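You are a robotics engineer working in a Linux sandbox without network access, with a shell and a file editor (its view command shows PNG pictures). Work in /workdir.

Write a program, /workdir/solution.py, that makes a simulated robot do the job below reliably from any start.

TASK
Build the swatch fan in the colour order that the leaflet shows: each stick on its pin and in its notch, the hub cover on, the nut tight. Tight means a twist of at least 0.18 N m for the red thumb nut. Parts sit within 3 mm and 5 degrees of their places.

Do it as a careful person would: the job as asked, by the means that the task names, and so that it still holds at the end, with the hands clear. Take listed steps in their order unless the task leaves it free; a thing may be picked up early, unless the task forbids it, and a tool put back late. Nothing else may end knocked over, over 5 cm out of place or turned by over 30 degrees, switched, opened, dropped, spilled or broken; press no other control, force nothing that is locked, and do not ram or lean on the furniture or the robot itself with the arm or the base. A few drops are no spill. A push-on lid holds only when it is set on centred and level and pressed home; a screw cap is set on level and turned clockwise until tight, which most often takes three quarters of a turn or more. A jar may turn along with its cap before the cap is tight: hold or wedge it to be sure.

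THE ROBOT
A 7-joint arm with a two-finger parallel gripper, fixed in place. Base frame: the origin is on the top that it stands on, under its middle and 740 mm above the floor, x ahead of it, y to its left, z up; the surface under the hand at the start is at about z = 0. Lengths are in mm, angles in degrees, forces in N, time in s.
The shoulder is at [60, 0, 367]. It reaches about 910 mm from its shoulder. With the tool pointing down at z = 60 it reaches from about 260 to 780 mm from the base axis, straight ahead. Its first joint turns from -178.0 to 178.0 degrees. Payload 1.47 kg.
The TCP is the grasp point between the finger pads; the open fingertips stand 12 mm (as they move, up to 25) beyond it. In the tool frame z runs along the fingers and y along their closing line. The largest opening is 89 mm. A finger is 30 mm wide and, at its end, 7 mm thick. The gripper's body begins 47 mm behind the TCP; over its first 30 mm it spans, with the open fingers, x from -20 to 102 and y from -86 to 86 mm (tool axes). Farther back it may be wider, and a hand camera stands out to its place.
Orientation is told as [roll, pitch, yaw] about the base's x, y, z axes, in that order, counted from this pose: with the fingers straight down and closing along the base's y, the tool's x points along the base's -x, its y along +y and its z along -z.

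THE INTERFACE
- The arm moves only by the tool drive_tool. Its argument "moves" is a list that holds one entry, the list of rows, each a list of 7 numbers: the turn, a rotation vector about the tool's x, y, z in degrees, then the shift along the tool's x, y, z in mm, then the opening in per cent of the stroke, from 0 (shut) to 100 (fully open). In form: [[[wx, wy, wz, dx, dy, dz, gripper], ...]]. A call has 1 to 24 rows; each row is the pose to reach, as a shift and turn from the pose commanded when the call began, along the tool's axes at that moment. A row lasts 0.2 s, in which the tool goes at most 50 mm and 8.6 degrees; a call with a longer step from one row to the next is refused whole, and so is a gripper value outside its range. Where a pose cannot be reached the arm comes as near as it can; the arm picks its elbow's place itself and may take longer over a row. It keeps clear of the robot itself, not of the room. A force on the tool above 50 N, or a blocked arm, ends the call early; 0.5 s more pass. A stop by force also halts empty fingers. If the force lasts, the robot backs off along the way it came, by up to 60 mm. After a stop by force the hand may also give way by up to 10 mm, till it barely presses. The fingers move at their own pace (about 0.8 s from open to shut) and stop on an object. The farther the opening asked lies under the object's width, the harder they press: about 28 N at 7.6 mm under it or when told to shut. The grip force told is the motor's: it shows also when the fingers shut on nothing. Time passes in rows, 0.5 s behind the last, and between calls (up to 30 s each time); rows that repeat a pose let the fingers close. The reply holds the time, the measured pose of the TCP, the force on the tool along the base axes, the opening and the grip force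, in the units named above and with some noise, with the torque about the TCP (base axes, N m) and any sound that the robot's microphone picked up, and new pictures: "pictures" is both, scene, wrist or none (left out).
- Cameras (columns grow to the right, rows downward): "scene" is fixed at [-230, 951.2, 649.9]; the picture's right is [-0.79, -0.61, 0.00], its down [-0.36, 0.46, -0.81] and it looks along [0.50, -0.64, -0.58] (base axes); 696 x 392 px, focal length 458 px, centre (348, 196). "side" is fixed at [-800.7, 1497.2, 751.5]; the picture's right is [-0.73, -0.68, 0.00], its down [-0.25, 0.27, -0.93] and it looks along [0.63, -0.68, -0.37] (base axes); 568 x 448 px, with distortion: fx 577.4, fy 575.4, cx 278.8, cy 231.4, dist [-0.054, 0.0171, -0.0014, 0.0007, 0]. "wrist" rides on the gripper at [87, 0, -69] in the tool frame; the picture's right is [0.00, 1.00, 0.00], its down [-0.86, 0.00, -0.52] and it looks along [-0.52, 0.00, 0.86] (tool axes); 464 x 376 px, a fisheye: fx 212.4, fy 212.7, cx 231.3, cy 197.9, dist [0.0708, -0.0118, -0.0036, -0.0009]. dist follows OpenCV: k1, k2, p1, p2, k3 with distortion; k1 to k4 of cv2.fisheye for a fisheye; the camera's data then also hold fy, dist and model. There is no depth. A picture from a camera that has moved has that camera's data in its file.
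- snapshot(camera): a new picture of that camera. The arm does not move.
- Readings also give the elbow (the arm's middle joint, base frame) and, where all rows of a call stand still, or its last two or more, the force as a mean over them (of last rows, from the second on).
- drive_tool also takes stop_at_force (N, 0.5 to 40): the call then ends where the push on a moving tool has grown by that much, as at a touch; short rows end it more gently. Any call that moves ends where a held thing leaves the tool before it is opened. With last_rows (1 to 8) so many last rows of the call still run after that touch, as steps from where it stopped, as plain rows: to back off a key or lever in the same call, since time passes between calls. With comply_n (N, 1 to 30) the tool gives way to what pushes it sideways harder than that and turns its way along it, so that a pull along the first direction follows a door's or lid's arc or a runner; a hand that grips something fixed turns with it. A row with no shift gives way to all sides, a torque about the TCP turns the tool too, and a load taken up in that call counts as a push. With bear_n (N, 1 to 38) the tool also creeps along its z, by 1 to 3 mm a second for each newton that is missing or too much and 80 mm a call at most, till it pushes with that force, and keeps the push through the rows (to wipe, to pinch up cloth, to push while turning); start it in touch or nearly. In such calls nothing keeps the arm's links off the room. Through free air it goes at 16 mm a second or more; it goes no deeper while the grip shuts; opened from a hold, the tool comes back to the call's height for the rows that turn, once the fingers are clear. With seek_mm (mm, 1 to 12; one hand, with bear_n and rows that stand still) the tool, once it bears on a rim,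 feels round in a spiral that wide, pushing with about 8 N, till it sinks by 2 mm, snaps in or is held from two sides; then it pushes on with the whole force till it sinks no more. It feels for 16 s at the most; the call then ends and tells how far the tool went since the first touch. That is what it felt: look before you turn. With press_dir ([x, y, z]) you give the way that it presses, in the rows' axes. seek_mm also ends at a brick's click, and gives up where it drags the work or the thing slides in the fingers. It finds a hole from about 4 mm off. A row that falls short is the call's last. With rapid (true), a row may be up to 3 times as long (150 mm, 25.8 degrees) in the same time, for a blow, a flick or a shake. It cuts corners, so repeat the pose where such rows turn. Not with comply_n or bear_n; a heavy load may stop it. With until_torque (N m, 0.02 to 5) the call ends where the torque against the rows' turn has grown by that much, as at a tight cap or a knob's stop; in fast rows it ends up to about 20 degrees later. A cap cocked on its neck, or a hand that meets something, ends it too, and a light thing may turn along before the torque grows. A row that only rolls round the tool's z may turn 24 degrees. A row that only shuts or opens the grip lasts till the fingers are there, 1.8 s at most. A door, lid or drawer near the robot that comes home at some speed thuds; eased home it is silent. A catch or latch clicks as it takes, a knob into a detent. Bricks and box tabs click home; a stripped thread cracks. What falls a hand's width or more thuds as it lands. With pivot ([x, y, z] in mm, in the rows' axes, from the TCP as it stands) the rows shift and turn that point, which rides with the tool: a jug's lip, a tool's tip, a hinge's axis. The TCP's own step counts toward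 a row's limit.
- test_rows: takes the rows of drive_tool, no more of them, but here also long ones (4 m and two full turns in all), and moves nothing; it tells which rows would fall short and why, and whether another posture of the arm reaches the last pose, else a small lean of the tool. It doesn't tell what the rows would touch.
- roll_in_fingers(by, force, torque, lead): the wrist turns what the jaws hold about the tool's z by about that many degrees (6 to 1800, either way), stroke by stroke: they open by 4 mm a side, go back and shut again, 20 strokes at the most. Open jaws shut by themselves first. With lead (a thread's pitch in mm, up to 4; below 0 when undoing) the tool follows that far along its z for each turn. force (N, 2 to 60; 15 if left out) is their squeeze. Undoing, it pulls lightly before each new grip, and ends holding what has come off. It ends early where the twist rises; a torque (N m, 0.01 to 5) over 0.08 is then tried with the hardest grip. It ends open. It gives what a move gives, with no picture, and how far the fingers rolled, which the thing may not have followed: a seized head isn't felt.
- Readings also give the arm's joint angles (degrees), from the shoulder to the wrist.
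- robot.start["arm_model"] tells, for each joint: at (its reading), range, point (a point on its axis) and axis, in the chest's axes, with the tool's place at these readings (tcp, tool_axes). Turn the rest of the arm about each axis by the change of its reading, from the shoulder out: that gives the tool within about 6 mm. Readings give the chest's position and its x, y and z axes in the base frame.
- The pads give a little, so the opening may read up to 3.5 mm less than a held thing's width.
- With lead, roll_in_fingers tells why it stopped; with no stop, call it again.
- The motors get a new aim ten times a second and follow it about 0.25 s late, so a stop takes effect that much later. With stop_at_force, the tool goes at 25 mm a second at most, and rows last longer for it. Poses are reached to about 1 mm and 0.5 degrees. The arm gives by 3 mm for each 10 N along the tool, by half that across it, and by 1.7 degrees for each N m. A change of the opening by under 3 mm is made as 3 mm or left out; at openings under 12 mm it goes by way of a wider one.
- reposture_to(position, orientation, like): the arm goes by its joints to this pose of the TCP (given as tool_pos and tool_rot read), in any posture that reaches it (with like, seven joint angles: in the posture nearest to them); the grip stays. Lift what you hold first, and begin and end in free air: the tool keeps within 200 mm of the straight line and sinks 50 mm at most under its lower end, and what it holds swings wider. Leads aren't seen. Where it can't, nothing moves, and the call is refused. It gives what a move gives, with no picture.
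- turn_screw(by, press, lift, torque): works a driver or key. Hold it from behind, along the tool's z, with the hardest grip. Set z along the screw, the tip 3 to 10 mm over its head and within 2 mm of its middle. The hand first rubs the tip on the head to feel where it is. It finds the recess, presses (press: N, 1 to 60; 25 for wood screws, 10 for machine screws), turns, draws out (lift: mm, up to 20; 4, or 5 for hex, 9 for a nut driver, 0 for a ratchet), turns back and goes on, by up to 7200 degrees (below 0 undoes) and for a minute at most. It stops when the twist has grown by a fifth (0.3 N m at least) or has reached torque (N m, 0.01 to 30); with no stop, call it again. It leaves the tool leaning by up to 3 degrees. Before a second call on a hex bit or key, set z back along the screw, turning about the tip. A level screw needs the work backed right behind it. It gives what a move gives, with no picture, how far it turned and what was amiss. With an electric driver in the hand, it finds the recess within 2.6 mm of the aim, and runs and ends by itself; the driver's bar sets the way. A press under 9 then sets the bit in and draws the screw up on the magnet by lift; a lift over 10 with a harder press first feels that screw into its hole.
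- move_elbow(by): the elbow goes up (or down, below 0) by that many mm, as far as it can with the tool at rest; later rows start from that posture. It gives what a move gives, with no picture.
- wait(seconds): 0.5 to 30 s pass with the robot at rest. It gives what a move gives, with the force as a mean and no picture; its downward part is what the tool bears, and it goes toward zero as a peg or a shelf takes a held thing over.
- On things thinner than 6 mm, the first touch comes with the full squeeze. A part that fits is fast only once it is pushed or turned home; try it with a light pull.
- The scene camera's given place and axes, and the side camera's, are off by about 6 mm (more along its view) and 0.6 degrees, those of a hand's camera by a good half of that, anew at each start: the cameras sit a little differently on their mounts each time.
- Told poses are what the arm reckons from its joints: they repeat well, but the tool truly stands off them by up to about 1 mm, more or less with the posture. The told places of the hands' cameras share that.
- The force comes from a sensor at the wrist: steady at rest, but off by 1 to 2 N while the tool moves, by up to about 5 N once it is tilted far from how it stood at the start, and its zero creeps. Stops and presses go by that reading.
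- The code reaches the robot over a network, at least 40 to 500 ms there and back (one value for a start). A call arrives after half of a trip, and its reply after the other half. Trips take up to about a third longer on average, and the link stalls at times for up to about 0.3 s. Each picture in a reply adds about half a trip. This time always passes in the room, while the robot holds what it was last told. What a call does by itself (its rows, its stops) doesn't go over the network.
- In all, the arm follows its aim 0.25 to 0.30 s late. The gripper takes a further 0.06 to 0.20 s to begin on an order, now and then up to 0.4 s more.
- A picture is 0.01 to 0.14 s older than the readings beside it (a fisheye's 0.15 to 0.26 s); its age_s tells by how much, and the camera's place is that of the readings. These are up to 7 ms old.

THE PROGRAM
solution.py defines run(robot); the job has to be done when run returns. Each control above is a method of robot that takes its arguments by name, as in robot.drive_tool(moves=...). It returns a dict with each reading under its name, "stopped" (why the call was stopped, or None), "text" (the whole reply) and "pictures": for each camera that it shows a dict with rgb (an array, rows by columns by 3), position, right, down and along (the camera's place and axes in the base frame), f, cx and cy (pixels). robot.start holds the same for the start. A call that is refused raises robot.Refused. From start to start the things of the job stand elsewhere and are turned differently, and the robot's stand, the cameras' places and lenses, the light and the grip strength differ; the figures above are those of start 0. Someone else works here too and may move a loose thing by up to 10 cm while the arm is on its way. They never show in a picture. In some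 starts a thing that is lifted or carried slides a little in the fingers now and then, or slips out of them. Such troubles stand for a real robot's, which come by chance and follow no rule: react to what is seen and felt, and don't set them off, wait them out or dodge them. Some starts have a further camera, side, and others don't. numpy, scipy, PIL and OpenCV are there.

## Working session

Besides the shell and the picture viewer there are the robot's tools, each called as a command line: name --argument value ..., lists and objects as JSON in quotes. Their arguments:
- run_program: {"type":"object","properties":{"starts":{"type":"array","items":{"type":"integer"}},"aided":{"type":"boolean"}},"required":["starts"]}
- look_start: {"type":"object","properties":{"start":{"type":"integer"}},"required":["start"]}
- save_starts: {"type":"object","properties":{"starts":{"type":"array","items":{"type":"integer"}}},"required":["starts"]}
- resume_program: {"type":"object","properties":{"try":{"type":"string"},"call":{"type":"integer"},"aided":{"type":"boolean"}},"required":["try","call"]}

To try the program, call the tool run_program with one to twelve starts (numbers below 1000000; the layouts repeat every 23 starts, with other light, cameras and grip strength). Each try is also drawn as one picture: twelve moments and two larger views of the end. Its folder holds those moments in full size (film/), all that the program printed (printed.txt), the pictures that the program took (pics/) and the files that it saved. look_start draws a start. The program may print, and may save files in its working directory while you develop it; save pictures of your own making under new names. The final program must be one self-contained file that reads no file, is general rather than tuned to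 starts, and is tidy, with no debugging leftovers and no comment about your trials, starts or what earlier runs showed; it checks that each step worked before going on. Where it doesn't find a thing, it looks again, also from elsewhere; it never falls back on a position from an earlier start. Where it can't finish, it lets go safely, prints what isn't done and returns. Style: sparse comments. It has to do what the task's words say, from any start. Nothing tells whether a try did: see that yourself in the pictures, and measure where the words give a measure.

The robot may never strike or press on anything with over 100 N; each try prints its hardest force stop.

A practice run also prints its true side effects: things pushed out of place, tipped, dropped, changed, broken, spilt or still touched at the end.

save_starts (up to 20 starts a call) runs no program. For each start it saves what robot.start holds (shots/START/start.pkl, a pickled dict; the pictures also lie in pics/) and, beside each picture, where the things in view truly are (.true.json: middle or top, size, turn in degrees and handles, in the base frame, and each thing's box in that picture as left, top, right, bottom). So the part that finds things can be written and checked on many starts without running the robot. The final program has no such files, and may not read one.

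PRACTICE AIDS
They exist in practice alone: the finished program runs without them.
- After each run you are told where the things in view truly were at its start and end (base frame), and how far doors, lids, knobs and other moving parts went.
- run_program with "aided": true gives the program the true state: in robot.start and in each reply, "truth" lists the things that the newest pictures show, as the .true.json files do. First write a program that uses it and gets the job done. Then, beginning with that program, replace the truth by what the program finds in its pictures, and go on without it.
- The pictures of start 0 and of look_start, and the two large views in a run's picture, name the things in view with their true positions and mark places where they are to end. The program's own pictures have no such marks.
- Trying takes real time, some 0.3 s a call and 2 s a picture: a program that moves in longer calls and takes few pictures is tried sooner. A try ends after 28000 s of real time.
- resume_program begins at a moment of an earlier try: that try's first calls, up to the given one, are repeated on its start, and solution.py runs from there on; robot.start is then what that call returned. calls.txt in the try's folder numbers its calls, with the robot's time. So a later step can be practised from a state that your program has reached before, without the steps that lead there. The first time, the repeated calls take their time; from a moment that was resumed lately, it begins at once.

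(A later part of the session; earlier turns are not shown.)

```bash
cd /workdir; for d in runs/031_start*; do echo $d; grep -E "DROP|TOPPLE|HELD|ROLLED|STOP|SHORT|!!" $d/trace.txt | grep -v "chaos drop\|lies on" | cut -c1-150; done
```

```text
runs/031_start108
 134.4 c46 p21 !! pick Trouble the thumb nut did not stay where it was seen [356.5, 711.1, 170.1, 12.2, 8.0, -112.0] [66.0, 69.5, 3.8, 37.5, -4.0, 60.
 181.4 c62 p29 !! pick Trouble the thumb nut did not stay where it was seen [356.3, 710.5, 170.1, 12.2, 8.3, -112.4] [66.1, 69.1, 3.6, 38.3, -3.7, 60.
 198.8 c68 p32 TOPPLE [357.3, 710.6, 2.0, 0.0, 0.0, 101.0] [([204.0, 100.0, 11.0], 86.0, 0)]
 205.2 c71 p32 move SHORT [-0.9, 0.1, -2.0, 0.1, 0.4, -0.1] [66.0, 68.0, 1.0, 62.0, -6.0, 36.0, -166.0]
 206.2 c72 p33 TOPPLED [([204.0, 100.0, 11.0], 86.0, 0)]
 234.2 c83 p37 TOPPLE [357.0, 711.6, 2.0, 0.0, 0.0, 102.0] [([204.0, 100.0, 11.0], 86.0, 0)]
 240.2 c86 p37 move SHORT [-0.9, -0.7, -0.9, 0.1, 0.0, 0.0] [67.0, 68.0, 0.0, 62.0, -5.0, 35.0, -167.0]
 241.2 c87 p38 TOPPLED [([204.0, 100.0, 11.0], 86.0, 0)]
 252.3 c94 p40 TOPPLE [341.8, 720.8, 2.0, 0.0, 0.0, 101.0] [([204.0, 100.0, 11.0], 86.0, 0)]
 255.7 c96 p40 note STOP  F=[0.0, 0.3, -0.3] M=[-0.04, -0.01, -0.01] out of reach, approached as far as the arm can: row 2 (row 2: the arm is stretche
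 255.7 c96 p40 move SHORT [-29.6, -12.7, -7.2, -7.7, -8.4, 1.0] [68.0, 88.0, -1.0, 22.0, -2.0, 45.0, -154.0]
 255.7 c96 p40 !! pick Trouble the hand was held up on its way [368.5, 753.5, 84.3, 16.3, -19.2, 42.9] [68.5, 88.5, -1.0, 21.7, -2.4, 45.3, -153.6] []
 303.0 c114 p48 !! pick Trouble the thumb nut did not stay where it was seen [340.7, 721.2, 170.3, 11.9, 8.4, -110.9] [68.3, 73.2, 1.3, 30.6, -1.2, 63
 349.5 c130 p56 !! pick Trouble the thumb nut did not stay where it was seen [341.4, 720.3, 170.0, 12.1, 8.4, -111.0] [67.2, 71.8, 4.7, 33.4, -4.8, 62
 396.5 c146 p64 !! pick Trouble the thumb nut did not stay where it was seen [341.6, 720.7, 170.0, 12.2, 8.2, -110.7] [68.3, 72.6, 1.3, 31.9, -1.5, 63
 414.1 c152 p67 TOPPLE [342.3, 721.1, 2.0, 0.0, 0.0, 101.0] [([204.0, 100.0, 11.0], 86.0, 0)]
 417.3 c154 p67 note STOP  F=[0.1, 0.6, 0.0] M=[-0.09, 0.0, -0.02] out of reach, approached as far as the arm can: row 3 (row 3: the arm is stretched;
 417.3 c154 p67 move SHORT [-20.0, -7.7, -5.8, -3.0, -8.4, 3.1] [69.0, 88.0, -1.0, 23.0, -0.0, 46.0, -166.0]
 417.3 c154 p67 !! pick Trouble the hand was held up on its way [353.9, 755.6, 80.4, 15.0, -19.5, 55.1] [69.3, 88.0, -1.3, 22.7, -0.3, 45.7, -166.2] [
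 424.0 c158 p68 TOPPLE [342.7, 720.9, 2.0, 0.0, 0.0, 105.0] [([204.0, 100.0, 11.0], 86.0, 0)]
 427.4 c160 p68 note STOP  F=[0.0, 0.5, -0.5] M=[-0.05, -0.01, -0.02] out of reach, approached as far as the arm can: row 3 (row 3: the arm is stretch
 427.4 c160 p68 move SHORT [-21.3, -7.8, -6.3, -3.0, -8.7, 3.5] [69.0, 85.0, -1.0, 28.0, -1.0, 43.0, -165.0]
 427.4 c160 p68 !! pick Trouble the hand was held up on its way [354.1, 756.2, 81.2, 15.2, -19.8, 54.7] [69.3, 85.1, -0.9, 28.1, -1.2, 42.9, -165.4] [
 433.8 c164 p69 TOPPLE [341.9, 720.8, 2.0, 0.0, 0.0, 101.0] [([204.0, 100.0, 11.0], 86.0, 0)]
 436.9 c166 p69 note STOP  F=[0.0, 0.4, -0.1] M=[-0.05, -0.02, -0.02] out of reach, approached as far as the arm can: row 2 (row 2: the arm is stretch
 436.9 c166 p69 move SHORT [-28.7, -13.6, -7.1, -7.6, -8.4, 1.1] [69.0, 84.0, -2.0, 29.0, -1.0, 42.0, -154.0]
 436.9 c166 p69 !! pick Trouble the hand was held up on its way [368.5, 752.2, 83.9, 16.2, -19.3, 42.8] [68.9, 84.5, -2.5, 29.1, -0.8, 42.0, -153.9] [
 484.9 c184 p77 !! pick Trouble the thumb nut did not stay where it was seen [342.5, 721.5, 169.7, 12.3, 8.3, -110.9] [67.0, 73.4, 5.9, 30.6, -6.3, 63
 531.3 c200 p85 !! pick Trouble the thumb nut did not stay where it was seen [341.2, 721.5, 170.0, 12.1, 8.3, -110.9] [68.6, 73.2, 0.3, 30.6, -0.4, 63
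 578.3 c216 p93 !! pick Trouble the thumb nut did not stay where it was seen [341.8, 721.7, 169.8, 12.2, 8.4, -110.9] [67.9, 73.3, 2.7, 30.7, -2.8, 63
 584.6 c218 p94 TOPPLE [341.9, 721.1, 2.0, 0.0, 0.0, 101.0] [([204.0, 100.0, 11.0], 86.0, 0)]
 588.0 c220 p94 note STOP  F=[0.1, 0.3, -0.7] M=[-0.02, -0.02, 0.0] out of reach, approached as far as the arm can: row 3 (row 3: the arm is stretched
 588.0 c220 p94 move SHORT [-20.6, -8.0, -6.1, -3.1, -8.5, 3.3] [69.0, 86.0, -1.0, 26.0, -1.0, 44.0, -166.0]
 588.0 c220 p94 !! pick Trouble the hand was held up on its way [354.0, 755.9, 80.9, 15.2, -19.5, 54.9] [69.3, 86.4, -1.0, 25.7, -0.7, 44.1, -165.8] [
 622.2 c232 p99 TOPPLE [342.6, 721.0, 2.0, 0.0, 0.0, 105.0] [([204.0, 100.0, 11.0], 86.0, 0)]
 625.4 c234 p99 note STOP  F=[0.3, 0.5, -0.8] M=[-0.04, 0.0, 0.0] out of reach, approached as far as the arm can: row 3 (row 3: the arm is stretched; 
 625.4 c234 p99 move SHORT [-19.8, -7.9, -5.6, -3.1, -8.1, 2.9] [69.0, 88.0, -0.0, 23.0, -2.0, 46.0, -166.0]
 625.4 c234 p99 !! pick Trouble the hand was held up on its way [353.4, 755.0, 80.2, 14.9, -19.2, 55.3] [69.0, 87.8, -0.1, 23.0, -1.6, 45.9, -166.3] [
 631.8 c238 p100 TOPPLE [342.0, 721.1, 2.0, 0.0, 0.0, 105.0] [([204.0, 100.0, 11.0], 86.0, 0)]
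 635.1 c240 p100 note STOP  F=[0.3, 0.8, -0.1] M=[-0.12, 0.01, -0.01] out of reach, approached as far as the arm can: row 2 (row 2: the arm is stretch
 635.1 c240 p100 move SHORT [-23.1, -9.8, -4.3, -5.8, -5.2, 0.8] [70.0, 86.0, -4.0, 27.0, -1.0, 45.0, -152.0]
 635.1 c240 p100 !! pick Trouble the hand was held up on its way [360.6, 750.6, 81.0, 14.2, -19.3, 43.0] [70.1, 85.7, -4.2, 26.7, -1.1, 44.7, -152.4] 
 682.9 c258 p108 !! pick Trouble the thumb nut did not stay where it was seen [341.2, 721.2, 170.6, 12.3, 8.1, -110.8] [68.2, 73.2, 2.0, 30.7, -2.4, 6
runs/031_start109
 109.7 c43 p16 HELD [([172.0, -116.0, 85.0], -67.0, 4)]
 116.5 c47 p17 DROP [([140.0, -68.0, 17.0], 114.0, 90)]
 121.0 c50 p17 !! pick Trouble the thumb nut is out of reach [181.7, -115.8, 108.4, -93.9, -6.9, -136.8] [1.1, 30.5, -11.7, 141.1, -18.3, 74.9, -13.3]
 121.0 c50 p17 !! pick Trouble the thumb nut is out of reach [181.7, -115.8, 108.4, -93.9, -6.9, -136.8] [1.1, 30.5, -11.7, 141.1, -18.3, 74.9, -13.3]
 121.0 c50 p17 !! pick Trouble the thumb nut is out of reach [181.7, -115.8, 108.4, -93.9, -6.9, -136.8] [1.1, 30.5, -11.7, 141.1, -18.3, 74.9, -13.3]
 121.0 c50 p17 !! pick Trouble the thumb nut is out of reach [181.7, -115.8, 108.4, -93.9, -6.9, -136.8] [1.1, 30.5, -11.7, 141.1, -18.3, 74.9, -13.3]
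 121.0 c50 p17 !! pick Trouble the thumb nut is out of reach [181.7, -115.8, 108.4, -93.9, -6.9, -136.8] [1.1, 30.5, -11.7, 141.1, -18.3, 74.9, -13.3]
 121.0 c50 p17 !! pick Trouble the thumb nut is out of reach [181.7, -115.8, 108.4, -93.9, -6.9, -136.8] [1.1, 30.5, -11.7, 141.1, -18.3, 74.9, -13.3]
 121.0 c50 p17 !! pick Trouble the thumb nut is out of reach [181.7, -115.8, 108.4, -93.9, -6.9, -136.8] [1.1, 30.5, -11.7, 141.1, -18.3, 74.9, -13.3]
 121.0 c50 p17 !! pick Trouble the thumb nut is out of reach [181.7, -115.8, 108.4, -93.9, -6.9, -136.8] [1.1, 30.5, -11.7, 141.1, -18.3, 74.9, -13.3]
 121.0 c50 p17 !! pick Trouble the thumb nut is out of reach [181.7, -115.8, 108.4, -93.9, -6.9, -136.8] [1.1, 30.5, -11.7, 141.1, -18.3, 74.9, -13.3]
 121.0 c50 p17 !! pick Trouble the thumb nut is out of reach [181.7, -115.8, 108.4, -93.9, -6.9, -136.8] [1.1, 30.5, -11.7, 141.1, -18.3, 74.9, -13.3]
 121.0 c50 p17 !! pick Trouble the thumb nut is out of reach [181.7, -115.8, 108.4, -93.9, -6.9, -136.8] [1.1, 30.5, -11.7, 141.1, -18.3, 74.9, -13.3]
 121.0 c50 p17 !! pick Trouble the thumb nut is out of reach [181.7, -115.8, 108.4, -93.9, -6.9, -136.8] [1.1, 30.5, -11.7, 141.1, -18.3, 74.9, -13.3]
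 121.0 c50 p17 !! pick Trouble the thumb nut is out of reach [181.7, -115.8, 108.4, -93.9, -6.9, -136.8] [1.1, 30.5, -11.7, 141.1, -18.3, 74.9, -13.3]
 121.0 c50 p17 !! pick Trouble the thumb nut is out of reach [181.7, -115.8, 108.4, -93.9, -6.9, -136.8] [1.1, 30.5, -11.7, 141.1, -18.3, 74.9, -13.3]
 121.0 c50 p17 !! pick Trouble the thumb nut is out of reach [181.7, -115.8, 108.4, -93.9, -6.9, -136.8] [1.1, 30.5, -11.7, 141.1, -18.3, 74.9, -13.3]
 121.0 c50 p17 !! pick Trouble the thumb nut is out of reach [181.7, -115.8, 108.4, -93.9, -6.9, -136.8] [1.1, 30.5, -11.7, 141.1, -18.3, 74.9, -13.3]
 121.0 c50 p17 !! pick Trouble the thumb nut is out of reach [181.7, -115.8, 108.4, -93.9, -6.9, -136.8] [1.1, 30.5, -11.7, 141.1, -18.3, 74.9, -13.3]
 121.0 c50 p17 !! pick Trouble the thumb nut is out of reach [181.7, -115.8, 108.4, -93.9, -6.9, -136.8] [1.1, 30.5, -11.7, 141.1, -18.3, 74.9, -13.3]
 121.0 c50 p17 !! pick Trouble the thumb nut is out of reach [181.7, -115.8, 108.4, -93.9, -6.9, -136.8] [1.1, 30.5, -11.7, 141.1, -18.3, 74.9, -13.3]
 121.0 c50 p17 !! pick Trouble the thumb nut is out of reach [181.7, -115.8, 108.4, -93.9, -6.9, -136.8] [1.1, 30.5, -11.7, 141.1, -18.3, 74.9, -13.3]
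 121.0 c50 p17 !! pick Trouble the thumb nut is out of reach [181.7, -115.8, 108.4, -93.9, -6.9, -136.8] [1.1, 30.5, -11.7, 141.1, -18.3, 74.9, -13.3]
 121.0 c50 p17 !! pick Trouble the thumb nut is out of reach [181.7, -115.8, 108.4, -93.9, -6.9, -136.8] [1.1, 30.5, -11.7, 141.1, -18.3, 74.9, -13.3]
 121.0 c50 p17 !! pick Trouble the thumb nut is out of reach [181.7, -115.8, 108.4, -93.9, -6.9, -136.8] [1.1, 30.5, -11.7, 141.1, -18.3, 74.9, -13.3]
 121.0 c50 p17 !! pick Trouble the thumb nut is out of reach [181.7, -115.8, 108.4, -93.9, -6.9, -136.8] [1.1, 30.5, -11.7, 141.1, -18.3, 74.9, -13.3]
 121.0 c50 p17 !! pick Trouble the thumb nut is out of reach [181.7, -115.8, 108.4, -93.9, -6.9, -136.8] [1.1, 30.5, -11.7, 141.1, -18.3, 74.9, -13.3]
 121.0 c50 p17 !! pick Trouble the thumb nut is out of reach [181.7, -115.8, 108.4, -93.9, -6.9, -136.8] [1.1, 30.5, -11.7, 141.1, -18.3, 74.9, -13.3]
 121.0 c50 p17 !! pick Trouble the thumb nut is out of reach [181.7, -115.8, 108.4, -93.9, -6.9, -136.8] [1.1, 30.5, -11.7, 141.1, -18.3, 74.9, -13.3]
 121.0 c50 p17 !! pick Trouble the thumb nut is out of reach [181.7, -115.8, 108.4, -93.9, -6.9, -136.8] [1.1, 30.5, -11.7, 141.1, -18.3, 74.9, -13.3]
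 121.0 c50 p17 !! pick Trouble the thumb nut is out of reach [181.7, -115.8, 108.4, -93.9, -6.9, -136.8] [1.1, 30.5, -11.7, 141.1, -18.3, 74.9, -13.3]
 121.0 c50 p17 !! pick Trouble the thumb nut is out of reach [181.7, -115.8, 108.4, -93.9, -6.9, -136.8] [1.1, 30.5, -11.7, 141.1, -18.3, 74.9, -13.3]
 121.0 c50 p17 !! pick Trouble the thumb nut is out of reach [181.7, -115.8, 108.4, -93.9, -6.9, -136.8] [1.1, 30.5, -11.7, 141.1, -18.3, 74.9, -13.3]
 121.0 c50 p17 !! pick Trouble the thumb nut is out of reach [181.7, -115.8, 108.4, -93.9, -6.9, -136.8] [1.1, 30.5, -11.7, 141.1, -18.3, 74.9, -13.3]
 121.0 c50 p17 !! pick Trouble the thumb nut is out of reach [181.7, -115.8, 108.4, -93.9, -6.9, -136.8] [1.1, 30.5, -11.7, 141.1, -18.3, 74.9, -13.3]
 121.0 c50 p17 !! pick Trouble the thumb nut is out of reach [181.7, -115.8, 108.4, -93.9, -6.9, -136.8] [1.1, 30.5, -11.7, 141.1, -18.3, 74.9, -13.3]
 121.0 c50 p17 !! pick Trouble the thumb nut is out of reach [181.7, -115.8, 108.4, -93.9, -6.9, -136.8] [1.1, 30.5, -11.7, 141.1, -18.3, 74.9, -13.3]
 121.0 c50 p17 !! pick Trouble the thumb nut is out of reach [181.7, -115.8, 108.4, -93.9, -6.9, -136.8] [1.1, 30.5, -11.7, 141.1, -18.3, 74.9, -13.3]
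 121.0 c50 p17 !! pick Trouble the thumb nut is out of reach [181.7, -115.8, 108.4, -93.9, -6.9, -136.8] [1.1, 30.5, -11.7, 141.1, -18.3, 74.9, -13.3]
 121.0 c50 p17 !! pick Trouble the thumb nut is out of reach [181.7, -115.8, 108.4, -93.9, -6.9, -136.8] [1.1, 30.5, -11.7, 141.1, -18.3, 74.9, -13.3]
 121.0 c50 p17 !! pick Trouble the thumb nut is out of reach [181.7, -115.8, 108.4, -93.9, -6.9, -136.8] [1.1, 30.5, -11.7, 141.1, -18.3, 74.9, -13.3]
 121.0 c50 p17 !! pick Trouble the thumb nut is out of reach [181.7, -115.8, 108.4, -93.9, -6.9, -136.8] [1.1, 30.5, -11.7, 141.1, -18.3, 74.9, -13.3]
 121.0 c50 p17 !! pick Trouble the thumb nut is out of reach [181.7, -115.8, 108.4, -93.9, -6.9, -136.8] [1.1, 30.5, -11.7, 141.1, -18.3, 74.9, -13.3]
 121.0 c50 p17 !! pick Trouble the thumb nut is out of reach [181.7, -115.8, 108.4, -93.9, -6.9, -136.8] [1.1, 30.5, -11.7, 141.1, -18.3, 74.9, -13.3]
 121.0 c50 p17 !! pick Trouble the thumb nut is out of reach [181.7, -115.8, 108.4, -93.9, -6.9, -136.8] [1.1, 30.5, -11.7, 141.1, -18.3, 74.9, -13.3]
 121.0 c50 p17 !! pick Trouble the thumb nut is out of reach [181.7, -115.8, 108.4, -93.9, -6.9, -136.8] [1.1, 30.5, -11.7, 141.1, -18.3, 74.9, -13.3]
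 121.0 c50 p17 !! pick Trouble the thumb nut is out of reach [181.7, -115.8, 108.4, -93.9, -6.9, -136.8] [1.1, 30.5, -11.7, 141.1, -18.3, 74.9, -13.3]
 121.0 c50 p17 !! pick Trouble the thumb nut is out of reach [181.7, -115.8, 108.4, -93.9, -6.9, -136.8] [1.1, 30.5, -11.7, 141.1, -18.3, 74.9, -13.3]
 121.0 c50 p17 !! pick Trouble the thumb nut is out of reach [181.7, -115.8, 108.4, -93.9, -6.9, -136.8] [1.1, 30.5, -11.7, 141.1, -18.3, 74.9, -13.3]
 121.0 c50 p17 !! pick Trouble the thumb nut is out of reach [181.7, -115.8, 108.4, -93.9, -6.9, -136.8] [1.1, 30.5, -11.7, 141.1, -18.3, 74.9, -13.3]
 121.0 c50 p17 !! pick Trouble the thumb nut is out of reach [181.7, -115.8, 108.4, -93.9, -6.9, -136.8] [1.1, 30.5, -11.7, 141.1, -18.3, 74.9, -13.3]
 121.0 c50 p17 !! pick Trouble the thumb nut is out of reach [181.7, -115.8, 108.4, -93.9, -6.9, -136.8] [1.1, 30.5, -11.7, 141.1, -18.3, 74.9, -13.3]
 121.0 c50 p17 !! pick Trouble the thumb nut is out of reach [181.7, -115.8, 108.4, -93.9, -6.9, -136.8] [1.1, 30.5, -11.7, 141.1, -18.3, 74.9, -13.3]
 121.0 c50 p17 !! pick Trouble the thumb nut is out of reach [181.7, -115.8, 108.4, -93.9, -6.9, -136.8] [1.1, 30.5, -11.7, 141.1, -18.3, 74.9, -13.3]
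 121.0 c50 p17 !! pick Trouble the thumb nut is out of reach [181.7, -115.8, 108.4, -93.9, -6.9, -136.8] [1.1, 30.5, -11.7, 141.1, -18.3, 74.9, -13.3]
 121.0 c50 p17 !! pick Trouble the thumb nut is out of reach [181.7, -115.8, 108.4, -93.9, -6.9, -136.8] [1.1, 30.5, -11.7, 141.1, -18.3, 74.9, -13.3]
 121.0 c50 p17 !! pick Trouble the thumb nut is out of reach [181.7, -115.8, 108.4, -93.9, -6.9, -136.8] [1.1, 30.5, -11.7, 141.1, -18.3, 74.9, -13.3]
 121.0 c50 p17 !! pick Trouble the thumb nut is out of reach [181.7, -115.8, 108.4, -93.9, -6.9, -136.8] [1.1, 30.5, -11.7, 141.1, -18.3, 74.9, -13.3]
 121.0 c50 p17 !! pick Trouble the thumb nut is out of reach [181.7, -115.8, 108.4, -93.9, -6.9, -136.8] [1.1, 30.5, -11.7, 141.1, -18.3, 74.9, -13.3]
 121.0 c50 p17 !! pick Trouble the thumb nut is out of reach [181.7, -115.8, 108.4, -93.9, -6.9, -136.8] [1.1, 30.5, -11.7, 141.1, -18.3, 74.9, -13.3]
 121.0 c50 p17 !! pick Trouble the thumb nut is out of reach [181.7, -115.8, 108.4, -93.9, -6.9, -136.8] [1.1, 30.5, -11.7, 141.1, -18.3, 74.9, -13.3]
 121.0 c50 p17 !! pick Trouble the thumb nut is out of reach [181.7, -115.8, 108.4, -93.9, -6.9, -136.8] [1.1, 30.5, -11.7, 141.1, -18.3, 74.9, -13.3]
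 121.0 c50 p17 !! pick Trouble the thumb nut is out of reach [181.7, -115.8, 108.4, -93.9, -6.9, -136.8] [1.1, 30.5, -11.7, 141.1, -18.3, 74.9, -13.3]
 121.0 c50 p17 !! pick Trouble the thumb nut is out of reach [181.7, -115.8, 108.4, -93.9, -6.9, -136.8] [1.1, 30.5, -11.7, 141.1, -18.3, 74.9, -13.3]
 121.0 c50 p17 !! pick Trouble the thumb nut is out of reach [181.7, -115.8, 108.4, -93.9, -6.9, -136.8] [1.1, 30.5, -11.7, 141.1, -18.3, 74.9, -13.3]
< truncated lines 112-462069 >
...=[-0.02, -0.02, 0.0] stops so far: 1, the hardest at 50 N
 488.6 c252 p79 note STOP  F=[-0.2, 0.1, -0.3] M=[-0.02, -0.02, 0.0] stops so far: 1, the hardest at 50 N
 490.4 c253 p80 note STOP  F=[-0.2, 0.1, -0.5] M=[-0.02, -0.03, -0.01] stops so far: 1, the hardest at 50 N
 491.5 c254 p80 note STOP  F=[-0.2, -0.1, -0.5] M=[0.01, -0.03, 0.0] stops so far: 1, the hardest at 50 N
 496.0 c255 p81 note STOP  F=[-0.1, 0.0, -0.6] M=[-0.02, -0.02, 0.0] stops so far: 1, the hardest at 50 N
 497.0 c256 p81 note STOP  F=[-0.1, 0.0, -0.5] M=[-0.01, -0.02, 0.0] stops so far: 1, the hardest at 50 N
 500.3 c257 p82 note STOP  F=[0.0, 0.0, -0.5] M=[0.0, -0.01, 0.0] stops so far: 1, the hardest at 50 N
 501.3 c258 p82 note STOP  F=[-0.1, 0.1, -0.4] M=[-0.01, -0.03, 0.0] stops so far: 1, the hardest at 50 N
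 503.3 c259 p83 note STOP  F=[-0.2, 0.2, -0.5] M=[-0.02, -0.04, 0.0] stops so far: 1, the hardest at 50 N
 504.4 c260 p83 note STOP  F=[-0.2, 0.1, -0.5] M=[-0.02, -0.04, 0.0] stops so far: 1, the hardest at 50 N
 508.6 c261 p84 note STOP  F=[-0.1, 0.0, -0.4] M=[0.0, -0.03, 0.01] stops so far: 1, the hardest at 50 N
 509.7 c262 p84 note STOP  F=[0.0, 0.0, -0.3] M=[0.0, -0.01, 0.01] stops so far: 1, the hardest at 50 N
 509.7 c262 p85 !! pick Trouble the thumb nut did not stay where it was seen [442.2, 642.3, 170.1, 6.5, -3.8, 0.0] [58.2, 66.8, 2.6, 40.8, -2.6, 64.9,
 515.6 c263 p85 note STOP  F=[-0.1, 0.1, -0.5] M=[0.0, -0.02, 0.01] stops so far: 1, the hardest at 50 N
 516.7 c264 p85 note STOP  F=[-0.1, 0.1, -0.5] M=[0.0, -0.03, 0.0] stops so far: 1, the hardest at 50 N
 516.7 c264 p86 TOPPLE [369.8, 636.7, 2.0, 0.0, 0.0, 90.0] [([241.0, 260.0, 13.0], -153.0, 90)]
 518.6 c265 p86 note STOP  F=[-0.1, 0.0, -0.5] M=[0.01, -0.03, 0.01] stops so far: 1, the hardest at 50 N
 520.1 c266 p86 note STOP  F=[-0.1, 0.0, -0.2] M=[0.01, -0.02, 0.0] stops so far: 1, the hardest at 50 N
 522.2 c267 p86 note STOP  F=[-0.2, 0.1, -0.3] M=[-0.03, -0.04, 0.01] stops so far: 1, the hardest at 50 N
 524.6 c268 p86 note STOP  F=[-0.1, 0.1, -0.1] M=[-0.02, -0.03, 0.0] stops so far: 1, the hardest at 50 N
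 525.7 c269 p86 note STOP  F=[-0.2, 0.1, -0.2] M=[-0.01, -0.03, 0.0] stops so far: 1, the hardest at 50 N
 525.7 c269 p87 TOPPLED [([241.0, 260.0, 13.0], -153.0, 90)]
 527.4 c270 p87 note STOP  F=[-0.3, 0.2, -0.4] M=[-0.03, -0.05, 0.0] stops so far: 1, the hardest at 50 N
 528.7 c271 p87 note STOP  F=[-0.3, 0.1, -0.4] M=[-0.02, -0.04, 0.0] stops so far: 1, the hardest at 50 N
 530.0 c272 p87 note STOP  F=[-0.2, 0.0, -0.5] M=[0.0, -0.03, 0.0] stops so far: 1, the hardest at 50 N
 532.0 c273 p87 note STOP  F=[0.0, 0.0, -0.5] M=[0.01, -0.01, 0.0] stops so far: 1, the hardest at 50 N
 533.1 c274 p87 note STOP  F=[-0.3, -0.1, -0.3] M=[0.03, -0.05, -0.01] stops so far: 1, the hardest at 50 N
 534.6 c275 p88 note STOP  F=[-0.2, -0.3, -0.8] M=[0.04, -0.05, 0.0] stops so far: 1, the hardest at 50 N
 535.6 c276 p88 note STOP  F=[-0.2, 0.1, -0.4] M=[0.0, -0.04, 0.0] stops so far: 1, the hardest at 50 N
 535.6 c276 p89 TOPPLE [370.6, 636.7, 2.0, 0.0, 0.0, 86.0] [([241.0, 260.0, 13.0], -153.0, 90)]
 537.8 c277 p89 note STOP  F=[-0.3, 0.2, -0.5] M=[-0.01, -0.05, -0.01] stops so far: 1, the hardest at 50 N
 538.8 c278 p89 note STOP  F=[-0.2, 0.1, -0.5] M=[0.0, -0.04, 0.0] out of reach, approached as far as the arm can: row 1 (row 1: the arm is stretched;
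 538.8 c278 p89 move SHORT [-18.4, -4.0, -16.5, 2.1, -6.3, 0.2] [66.0, 82.0, -2.0, 27.0, 2.0, 64.0, 161.0]
 538.8 c278 p89 !! pick Trouble the hand was held up on its way [372.0, 683.2, 83.1, 2.9, -6.7, 83.8] [65.9, 81.9, -2.0, 26.9, 2.2, 64.5, 161.0] []
 540.5 c279 p89 note STOP  F=[-0.2, 0.1, -0.4] M=[-0.01, -0.03, 0.0] stops so far: 1, the hardest at 50 N
 541.8 c280 p89 note STOP  F=[-0.2, -0.1, -0.5] M=[0.02, -0.04, 0.0] stops so far: 1, the hardest at 50 N
 543.0 c281 p89 note STOP  F=[-0.5, -0.1, -0.6] M=[0.02, -0.07, -0.01] stops so far: 1, the hardest at 50 N
 544.1 c282 p89 note STOP  F=[-0.3, 0.0, -0.4] M=[0.01, -0.05, 0.0] stops so far: 1, the hardest at 50 N
 544.1 c282 p90 TOPPLE [369.9, 636.5, 2.0, 0.0, 0.0, 86.0] [([241.0, 260.0, 13.0], -153.0, 90)]
 546.0 c283 p90 note STOP  F=[-0.3, 0.0, -0.4] M=[0.01, -0.06, 0.0] stops so far: 1, the hardest at 50 N
 547.1 c284 p90 note STOP  F=[-0.5, 0.0, -0.5] M=[0.01, -0.08, 0.0] out of reach, approached as far as the arm can: row 2 (row 2: the arm is stretched
 547.1 c284 p90 move SHORT [-13.5, 5.3, -12.5, 2.8, -4.3, 0.0] [66.0, 84.0, 0.0, 22.0, -0.0, 68.0, 147.0]
 547.1 c284 p90 !! pick Trouble the hand was held up on its way [368.1, 677.9, 79.1, 1.7, -5.6, 98.9] [65.5, 84.4, 0.2, 22.5, -0.2, 68.0, 146.6] []
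 549.0 c285 p90 note STOP  F=[-0.4, 0.0, -0.4] M=[0.01, -0.07, 0.0] stops so far: 1, the hardest at 50 N
 550.2 c286 p90 note STOP  F=[-0.5, 0.0, -0.5] M=[0.0, -0.07, -0.01] stops so far: 1, the hardest at 50 N
 551.6 c287 p90 note STOP  F=[-0.4, 0.2, -0.3] M=[-0.02, -0.07, -0.01] stops so far: 1, the hardest at 50 N
 552.7 c288 p90 note STOP  F=[-0.4, 0.2, -0.3] M=[-0.02, -0.07, -0.01] stops so far: 1, the hardest at 50 N
 552.7 c288 p91 TOPPLE [370.0, 636.9, 2.0, 0.0, 0.0, 94.0] [([241.0, 260.0, 13.0], -153.0, 90)]
 554.6 c289 p91 note STOP  F=[-0.4, 0.1, -0.3] M=[0.0, -0.07, -0.01] stops so far: 1, the hardest at 50 N
 556.1 c290 p91 note STOP  F=[-0.2, 0.1, -0.4] M=[-0.01, -0.03, 0.0] stops so far: 1, the hardest at 50 N
 558.2 c291 p91 note STOP  F=[-0.2, 0.0, -0.3] M=[-0.01, -0.04, 0.0] stops so far: 1, the hardest at 50 N
 560.6 c292 p91 note STOP  F=[-0.3, 0.2, -0.3] M=[-0.03, -0.05, 0.0] stops so far: 1, the hardest at 50 N
 561.7 c293 p91 note STOP  F=[-0.1, 0.1, -0.3] M=[-0.02, -0.02, 0.01] stops so far: 1, the hardest at 50 N
 561.7 c293 p92 TOPPLED [([241.0, 260.0, 13.0], -153.0, 90)]
 563.5 c294 p92 note STOP  F=[-0.3, 0.1, -0.2] M=[-0.02, -0.04, 0.01] stops so far: 1, the hardest at 50 N
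 564.9 c295 p92 note STOP  F=[-0.2, 0.2, -0.5] M=[-0.02, -0.03, 0.0] stops so far: 1, the hardest at 50 N
 566.6 c296 p92 note STOP  F=[-0.3, 0.0, -0.5] M=[0.0, -0.05, 0.0] stops so far: 1, the hardest at 50 N
 573.9 c297 p92 note STOP  F=[-0.4, 0.1, -0.6] M=[0.0, -0.06, -0.01] stops so far: 1, the hardest at 50 N
 575.0 c298 p92 note STOP  F=[-0.2, 0.2, -0.3] M=[-0.01, -0.04, -0.01] stops so far: 1, the hardest at 50 N
 576.5 c299 p93 note STOP  F=[-0.2, 0.1, -0.2] M=[-0.01, -0.04, -0.01] stops so far: 1, the hardest at 50 N
 577.6 c300 p93 note STOP  F=[-0.2, 0.0, -0.3] M=[0.0, -0.03, -0.01] stops so far: 1, the hardest at 50 N
 577.6 c300 p94 TOPPLE [369.4, 636.8, 2.0, 0.0, 0.0, 86.0] [([241.0, 260.0, 13.0], -153.0, 90)]
 579.7 c301 p94 note STOP  F=[-0.3, 0.2, -0.3] M=[-0.02, -0.06, -0.01] stops so far: 1, the hardest at 50 N
 580.8 c302 p94 note STOP  F=[-0.1, 0.0, -0.6] M=[0.0, -0.01, 0.0] out of reach, approached as far as the arm can: row 2 (row 2: the arm is stretched;
 580.8 c302 p94 move SHORT [-15.3, -7.0, -13.3, -1.2, -6.3, 2.9] [64.0, 85.0, 1.0, 22.0, -1.0, 67.0, -167.0]
 580.8 c302 p94 !! pick Trouble the hand was held up on its way [388.1, 674.3, 79.9, 4.1, -5.3, 51.1] [64.0, 84.8, 0.6, 22.0, -0.7, 66.8, -167.0] []
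 582.9 c303 p94 note STOP  F=[-0.2, 0.2, -0.5] M=[-0.03, -0.04, -0.01] stops so far: 1, the hardest at 50 N
 584.3 c304 p94 note STOP  F=[-0.2, 0.2, -0.2] M=[-0.01, -0.05, 0.0] stops so far: 1, the hardest at 50 N
 591.0 c305 p94 note STOP  F=[-0.3, 0.1, -0.7] M=[-0.01, -0.05, -0.01] stops so far: 1, the hardest at 50 N
 592.1 c306 p94 note STOP  F=[-0.2, 0.2, -0.4] M=[-0.03, -0.04, -0.01] stops so far: 1, the hardest at 50 N
 592.1 c306 p95 TOPPLE [370.2, 636.7, 2.0, 0.0, 0.0, 90.0] [([241.0, 260.0, 13.0], -153.0, 90)]
 594.0 c307 p95 note STOP  F=[-0.1, 0.2, -0.4] M=[-0.02, -0.02, -0.01] stops so far: 1, the hardest at 50 N
 595.6 c308 p95 note STOP  F=[-0.2, 0.2, -0.4] M=[-0.03, -0.04, -0.01] stops so far: 1, the hardest at 50 N
 597.7 c309 p95 note STOP  F=[-0.2, 0.1, -0.4] M=[-0.02, -0.04, 0.0] stops so far: 1, the hardest at 50 N
 600.2 c310 p95 note STOP  F=[-0.1, 0.1, -0.4] M=[-0.02, -0.03, 0.0] stops so far: 1, the hardest at 50 N
 601.3 c311 p95 note STOP  F=[-0.2, 0.1, -0.3] M=[-0.02, -0.05, 0.0] stops so far: 1, the hardest at 50 N
 601.3 c311 p96 TOPPLED [([241.0, 260.0, 13.0], -153.0, 90)]
 603.2 c312 p96 note STOP  F=[-0.2, 0.1, -0.3] M=[-0.02, -0.04, 0.0] stops so far: 1, the hardest at 50 N
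 604.5 c313 p96 note STOP  F=[-0.2, 0.1, -0.5] M=[0.0, -0.04, -0.01] stops so far: 1, the hardest at 50 N
 605.7 c314 p96 note STOP  F=[-0.2, 0.1, -0.4] M=[-0.02, -0.04, 0.0] stops so far: 1, the hardest at 50 N
 607.2 c315 p96 note STOP  F=[-0.2, 0.4, -0.5] M=[-0.01, -0.05, -0.02] stops so far: 1, the hardest at 50 N
 608.3 c316 p96 note STOP  F=[-0.3, 0.1, -0.5] M=[-0.01, -0.05, -0.01] stops so far: 1, the hardest at 50 N
 611.8 c317 p97 note STOP  F=[-0.3, 0.1, -0.5] M=[-0.02, -0.05, 0.0] stops so far: 1, the hardest at 50 N
 612.8 c318 p97 note STOP  F=[-0.3, 0.1, -0.6] M=[-0.02, -0.05, 0.0] stops so far: 1, the hardest at 50 N
 616.4 c319 p98 note STOP  F=[-0.2, 0.0, -0.4] M=[0.0, -0.04, 0.0] stops so far: 1, the hardest at 50 N
 617.5 c320 p98 note STOP  F=[-0.2, 0.2, -0.4] M=[-0.03, -0.04, 0.0] stops so far: 1, the hardest at 50 N
 617.5 c320 p99 TOPPLE [369.8, 636.7, 2.0, 0.0, 0.0, 90.0] [([241.0, 260.0, 13.0], -153.0, 90)]
 619.6 c321 p99 note STOP  F=[-0.2, 0.2, -0.4] M=[-0.02, -0.04, 0.0] stops so far: 1, the hardest at 50 N
 621.2 c322 p99 note STOP  F=[-0.4, 0.1, -0.5] M=[-0.02, -0.06, 0.0] stops so far: 1, the hardest at 50 N
 623.3 c323 p99 note STOP  F=[-0.3, 0.2, -0.2] M=[-0.02, -0.06, 0.0] stops so far: 1, the hardest at 50 N
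 625.8 c324 p99 note STOP  F=[-0.2, 0.1, -0.2] M=[-0.01, -0.05, 0.01] stops so far: 1, the hardest at 50 N
 626.9 c325 p99 note STOP  F=[-0.1, 0.2, -0.5] M=[-0.03, -0.04, 0.0] stops so far: 1, the hardest at 50 N
 626.9 c325 p100 TOPPLED [([241.0, 260.0, 13.0], -153.0, 90)]
 628.8 c326 p100 note STOP  F=[-0.3, 0.2, -0.4] M=[-0.03, -0.06, 0.0] stops so far: 1, the hardest at 50 N
 630.1 c327 p100 note STOP  F=[-0.2, 0.2, -0.4] M=[-0.03, -0.03, -0.01] stops so far: 1, the hardest at 50 N
 631.3 c328 p100 note STOP  F=[-0.2, 0.1, -0.4] M=[-0.01, -0.04, -0.01] stops so far: 1, the hardest at 50 N
 633.4 c329 p100 note STOP  F=[-0.2, 0.1, -0.3] M=[0.0, -0.06, -0.01] stops so far: 1, the hardest at 50 N
 634.5 c330 p100 note STOP  F=[-0.3, 0.3, -0.3] M=[-0.03, -0.06, -0.02] stops so far: 1, the hardest at 50 N
 635.9 c331 p101 note STOP  F=[-0.3, 0.1, -0.2] M=[-0.02, -0.06, -0.01] stops so far: 1, the hardest at 50 N
 636.9 c332 p101 note STOP  F=[-0.3, 0.2, -0.4] M=[-0.03, -0.06, -0.01] stops so far: 1, the hardest at 50 N
 636.9 c332 p102 TOPPLE [369.5, 636.6, 2.0, 0.0, 0.0, 86.0] [([241.0, 260.0, 13.0], -153.0, 90)]
 638.9 c333 p102 note STOP  F=[-0.4, 0.2, -0.4] M=[-0.03, -0.08, -0.02] stops so far: 1, the hardest at 50 N
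 640.6 c334 p102 note STOP  F=[-0.2, 0.2, -0.3] M=[-0.03, -0.05, -0.01] out of reach, approached as far as the arm can: row 1 (row 1: the arm is stret
 640.6 c334 p102 move SHORT [-18.4, -5.0, -17.8, 2.0, -6.4, -0.0] [66.0, 81.0, -1.0, 28.0, 1.0, 64.0, 161.0]
 640.6 c334 p102 !! pick Trouble the hand was held up on its way [371.9, 683.0, 84.4, 3.1, -6.7, 84.0] [65.6, 81.1, -0.8, 28.2, 1.0, 64.0, 161.1] []
 643.3 c335 p102 note STOP  F=[-0.1, 0.3, -0.2] M=[-0.03, -0.03, -0.01] stops so far: 1, the hardest at 50 N
 644.6 c336 p102 note STOP  F=[-0.3, 0.3, -0.5] M=[-0.03, -0.05, -0.01] stops so far: 1, the hardest at 50 N
 645.9 c337 p102 note STOP  F=[-0.2, 0.1, -0.5] M=[0.0, -0.05, -0.01] stops so far: 1, the hardest at 50 N
 646.9 c338 p102 note STOP  F=[-0.2, 0.1, -0.5] M=[0.0, -0.05, -0.02] stops so far: 1, the hardest at 50 N
 646.9 c338 p103 TOPPLE [369.8, 637.7, 2.0, 0.0, 0.0, 90.0] [([241.0, 260.0, 13.0], -153.0, 90)]
 649.0 c339 p103 note STOP  F=[-0.3, 0.1, -0.5] M=[0.0, -0.06, -0.01] stops so far: 1, the hardest at 50 N
 650.7 c340 p103 note STOP  F=[-0.4, 0.2, -0.6] M=[-0.05, -0.07, 0.0] stops so far: 1, the hardest at 50 N
 652.8 c341 p103 note STOP  F=[-0.2, 0.3, -0.2] M=[-0.05, -0.06, 0.01] stops so far: 1, the hardest at 50 N
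 655.3 c342 p103 note STOP  F=[-0.2, 0.4, -0.4] M=[-0.05, -0.04, 0.01] stops so far: 1, the hardest at 50 N
 656.4 c343 p103 note STOP  F=[-0.2, 0.1, -0.5] M=[-0.02, -0.06, 0.01] stops so far: 1, the hardest at 50 N
 656.4 c343 p104 TOPPLED [([241.0, 260.0, 13.0], -153.0, 90)]
 658.1 c344 p104 note STOP  F=[-0.2, 0.1, -0.4] M=[-0.02, -0.04, 0.01] stops so far: 1, the hardest at 50 N
 659.6 c345 p104 note STOP  F=[-0.2, 0.4, -0.8] M=[-0.06, -0.04, 0.0] stops so far: 1, the hardest at 50 N
 661.3 c346 p104 note STOP  F=[-0.3, 0.3, -0.4] M=[-0.05, -0.06, 0.0] stops so far: 1, the hardest at 50 N
 668.6 c347 p104 note STOP  F=[-0.3, 0.1, -0.5] M=[0.0, -0.07, -0.03] stops so far: 1, the hardest at 50 N
 669.6 c348 p104 note STOP  F=[-0.3, 0.0, -0.5] M=[0.02, -0.07, -0.02] stops so far: 1, the hardest at 50 N
 677.3 c349 p105 note STOP  F=[-0.2, 0.3, -0.6] M=[-0.02, -0.05, -0.02] stops so far: 1, the hardest at 50 N
 678.3 c350 p105 note STOP  F=[-0.2, 0.3, -0.5] M=[-0.02, -0.05, -0.02] stops so far: 1, the hardest at 50 N
 678.3 c350 p106 TOPPLE [369.9, 637.8, 2.0, 0.0, 0.0, 90.0] [([241.0, 260.0, 13.0], -153.0, 90)]
 680.3 c351 p106 note STOP  F=[-0.1, 0.1, -0.6] M=[0.0, -0.04, -0.01] stops so far: 1, the hardest at 50 N
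 681.8 c352 p106 note STOP  F=[-0.1, 0.6, -0.5] M=[-0.08, -0.02, 0.0] stops so far: 1, the hardest at 50 N
 683.8 c353 p106 note STOP  F=[-0.5, 0.4, -0.4] M=[-0.06, -0.08, 0.01] stops so far: 1, the hardest at 50 N
 686.4 c354 p106 note STOP  F=[-0.3, 0.2, -0.5] M=[-0.02, -0.06, 0.0] stops so far: 1, the hardest at 50 N
 687.5 c355 p106 note STOP  F=[-0.3, 0.1, -0.5] M=[-0.01, -0.06, 0.0] stops so far: 1, the hardest at 50 N
 687.5 c355 p107 TOPPLED [([241.0, 260.0, 13.0], -153.0, 90)]
 689.2 c356 p107 note STOP  F=[-0.3, 0.0, -0.6] M=[0.0, -0.05, 0.0] stops so far: 1, the hardest at 50 N
 690.5 c357 p107 note STOP  F=[-0.2, 0.3, -0.6] M=[-0.04, -0.04, 0.0] stops so far: 1, the hardest at 50 N
 692.2 c358 p107 note STOP  F=[-0.4, 0.3, -0.5] M=[-0.03, -0.08, -0.01] stops so far: 1, the hardest at 50 N
 693.6 c359 p107 note STOP  F=[-0.4, 0.4, -0.9] M=[-0.02, -0.07, -0.01] stops so far: 1, the hardest at 50 N
 694.7 c360 p107 note STOP  F=[-0.4, 0.3, -0.6] M=[-0.03, -0.08, -0.02] stops so far: 1, the hardest at 50 N
 696.2 c361 p108 note STOP  F=[-0.6, 0.2, -0.5] M=[-0.01, -0.09, 0.0] stops so far: 1, the hardest at 50 N
 697.3 c362 p108 note STOP  F=[-0.3, 0.6, -0.5] M=[-0.08, -0.06, -0.01] stops so far: 1, the hardest at 50 N
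 697.3 c362 p109 TOPPLE [369.3, 636.7, 2.0, 0.0, 0.0, 94.0] [([241.0, 260.0, 13.0], -153.0, 90)]
 699.4 c363 p109 note STOP  F=[-0.4, 0.6, -0.5] M=[-0.08, -0.08, -0.01] stops so far: 1, the hardest at 50 N
 700.9 c364 p109 note STOP  F=[-0.4, 0.6, -0.5] M=[-0.09, -0.07, 0.0] stops so far: 1, the hardest at 50 N
```

```bash
cd /workdir; ls; wc -l src/*.py src_v6/*.py; cat mk.sh; du -sh runs | head; df -h /workdir
```

```text
ba0.pkl
ba0.py
ba15.pkl
chaos.py
chaos_nut.py
col.pkl
col2.pkl
dev.py
ed.py
exp1.py
good_v1.py
held.pkl
kin.py
leaf.npy
leaf0.py
lib0.py
lib1.py
m0.png
m1.png
mk.sh
mont.py
pics
pre.pkl
quick.py
reach_tab.py
resume.py
runs
shots
show_truth.py
solution.py
src
src_v5
src_v6
start0
summ.sh
t1.py
t10.py
t11.py
t12.py
t13.py
t14.py
t15.py
t16.py
t17.py
t18.py
t19.py
t2.py
t20.py
t21.py
t22.py
t23.py
t24.py
t25.py
t26.py
t27.py
t28.py
t29.py
t3.py
t30.py
t31.py
t32.py
t33.py
t34.py
t35.py
t36.py
t37.py
t38.py
t4.py
t5.py
t6.py
t7.py
t8.py
t9.py
t_coarse.py
t_fit.py
t_ik.py
tab.py
tail.py
vis.py
x1.py
x2.py
   145 src/a_geom.py
   334 src/b_view.py
   147 src/c_edges.py
   209 src/d_arm.py
   692 src/e_job.py
   144 src_v6/a_geom.py
   305 src_v6/b_view.py
   142 src_v6/c_edges.py
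   209 src_v6/d_arm.py
   658 src_v6/e_job.py
  2985 total
#!/bin/bash
cd /workdir; python - "$@" <<'P'
import sys
fs=['src/a_geom.py','src/b_view.py','src/c_edges.py','src/d_arm.py']+sys.argv[1:]
open('solution.py','w').write('\n\n'.join(open(f).read() for f in fs))
P
5.5G	runs
Filesystem      Size  Used Avail Use% Mounted on
/dev/vda        252G  7.3G   74G   9% /
```

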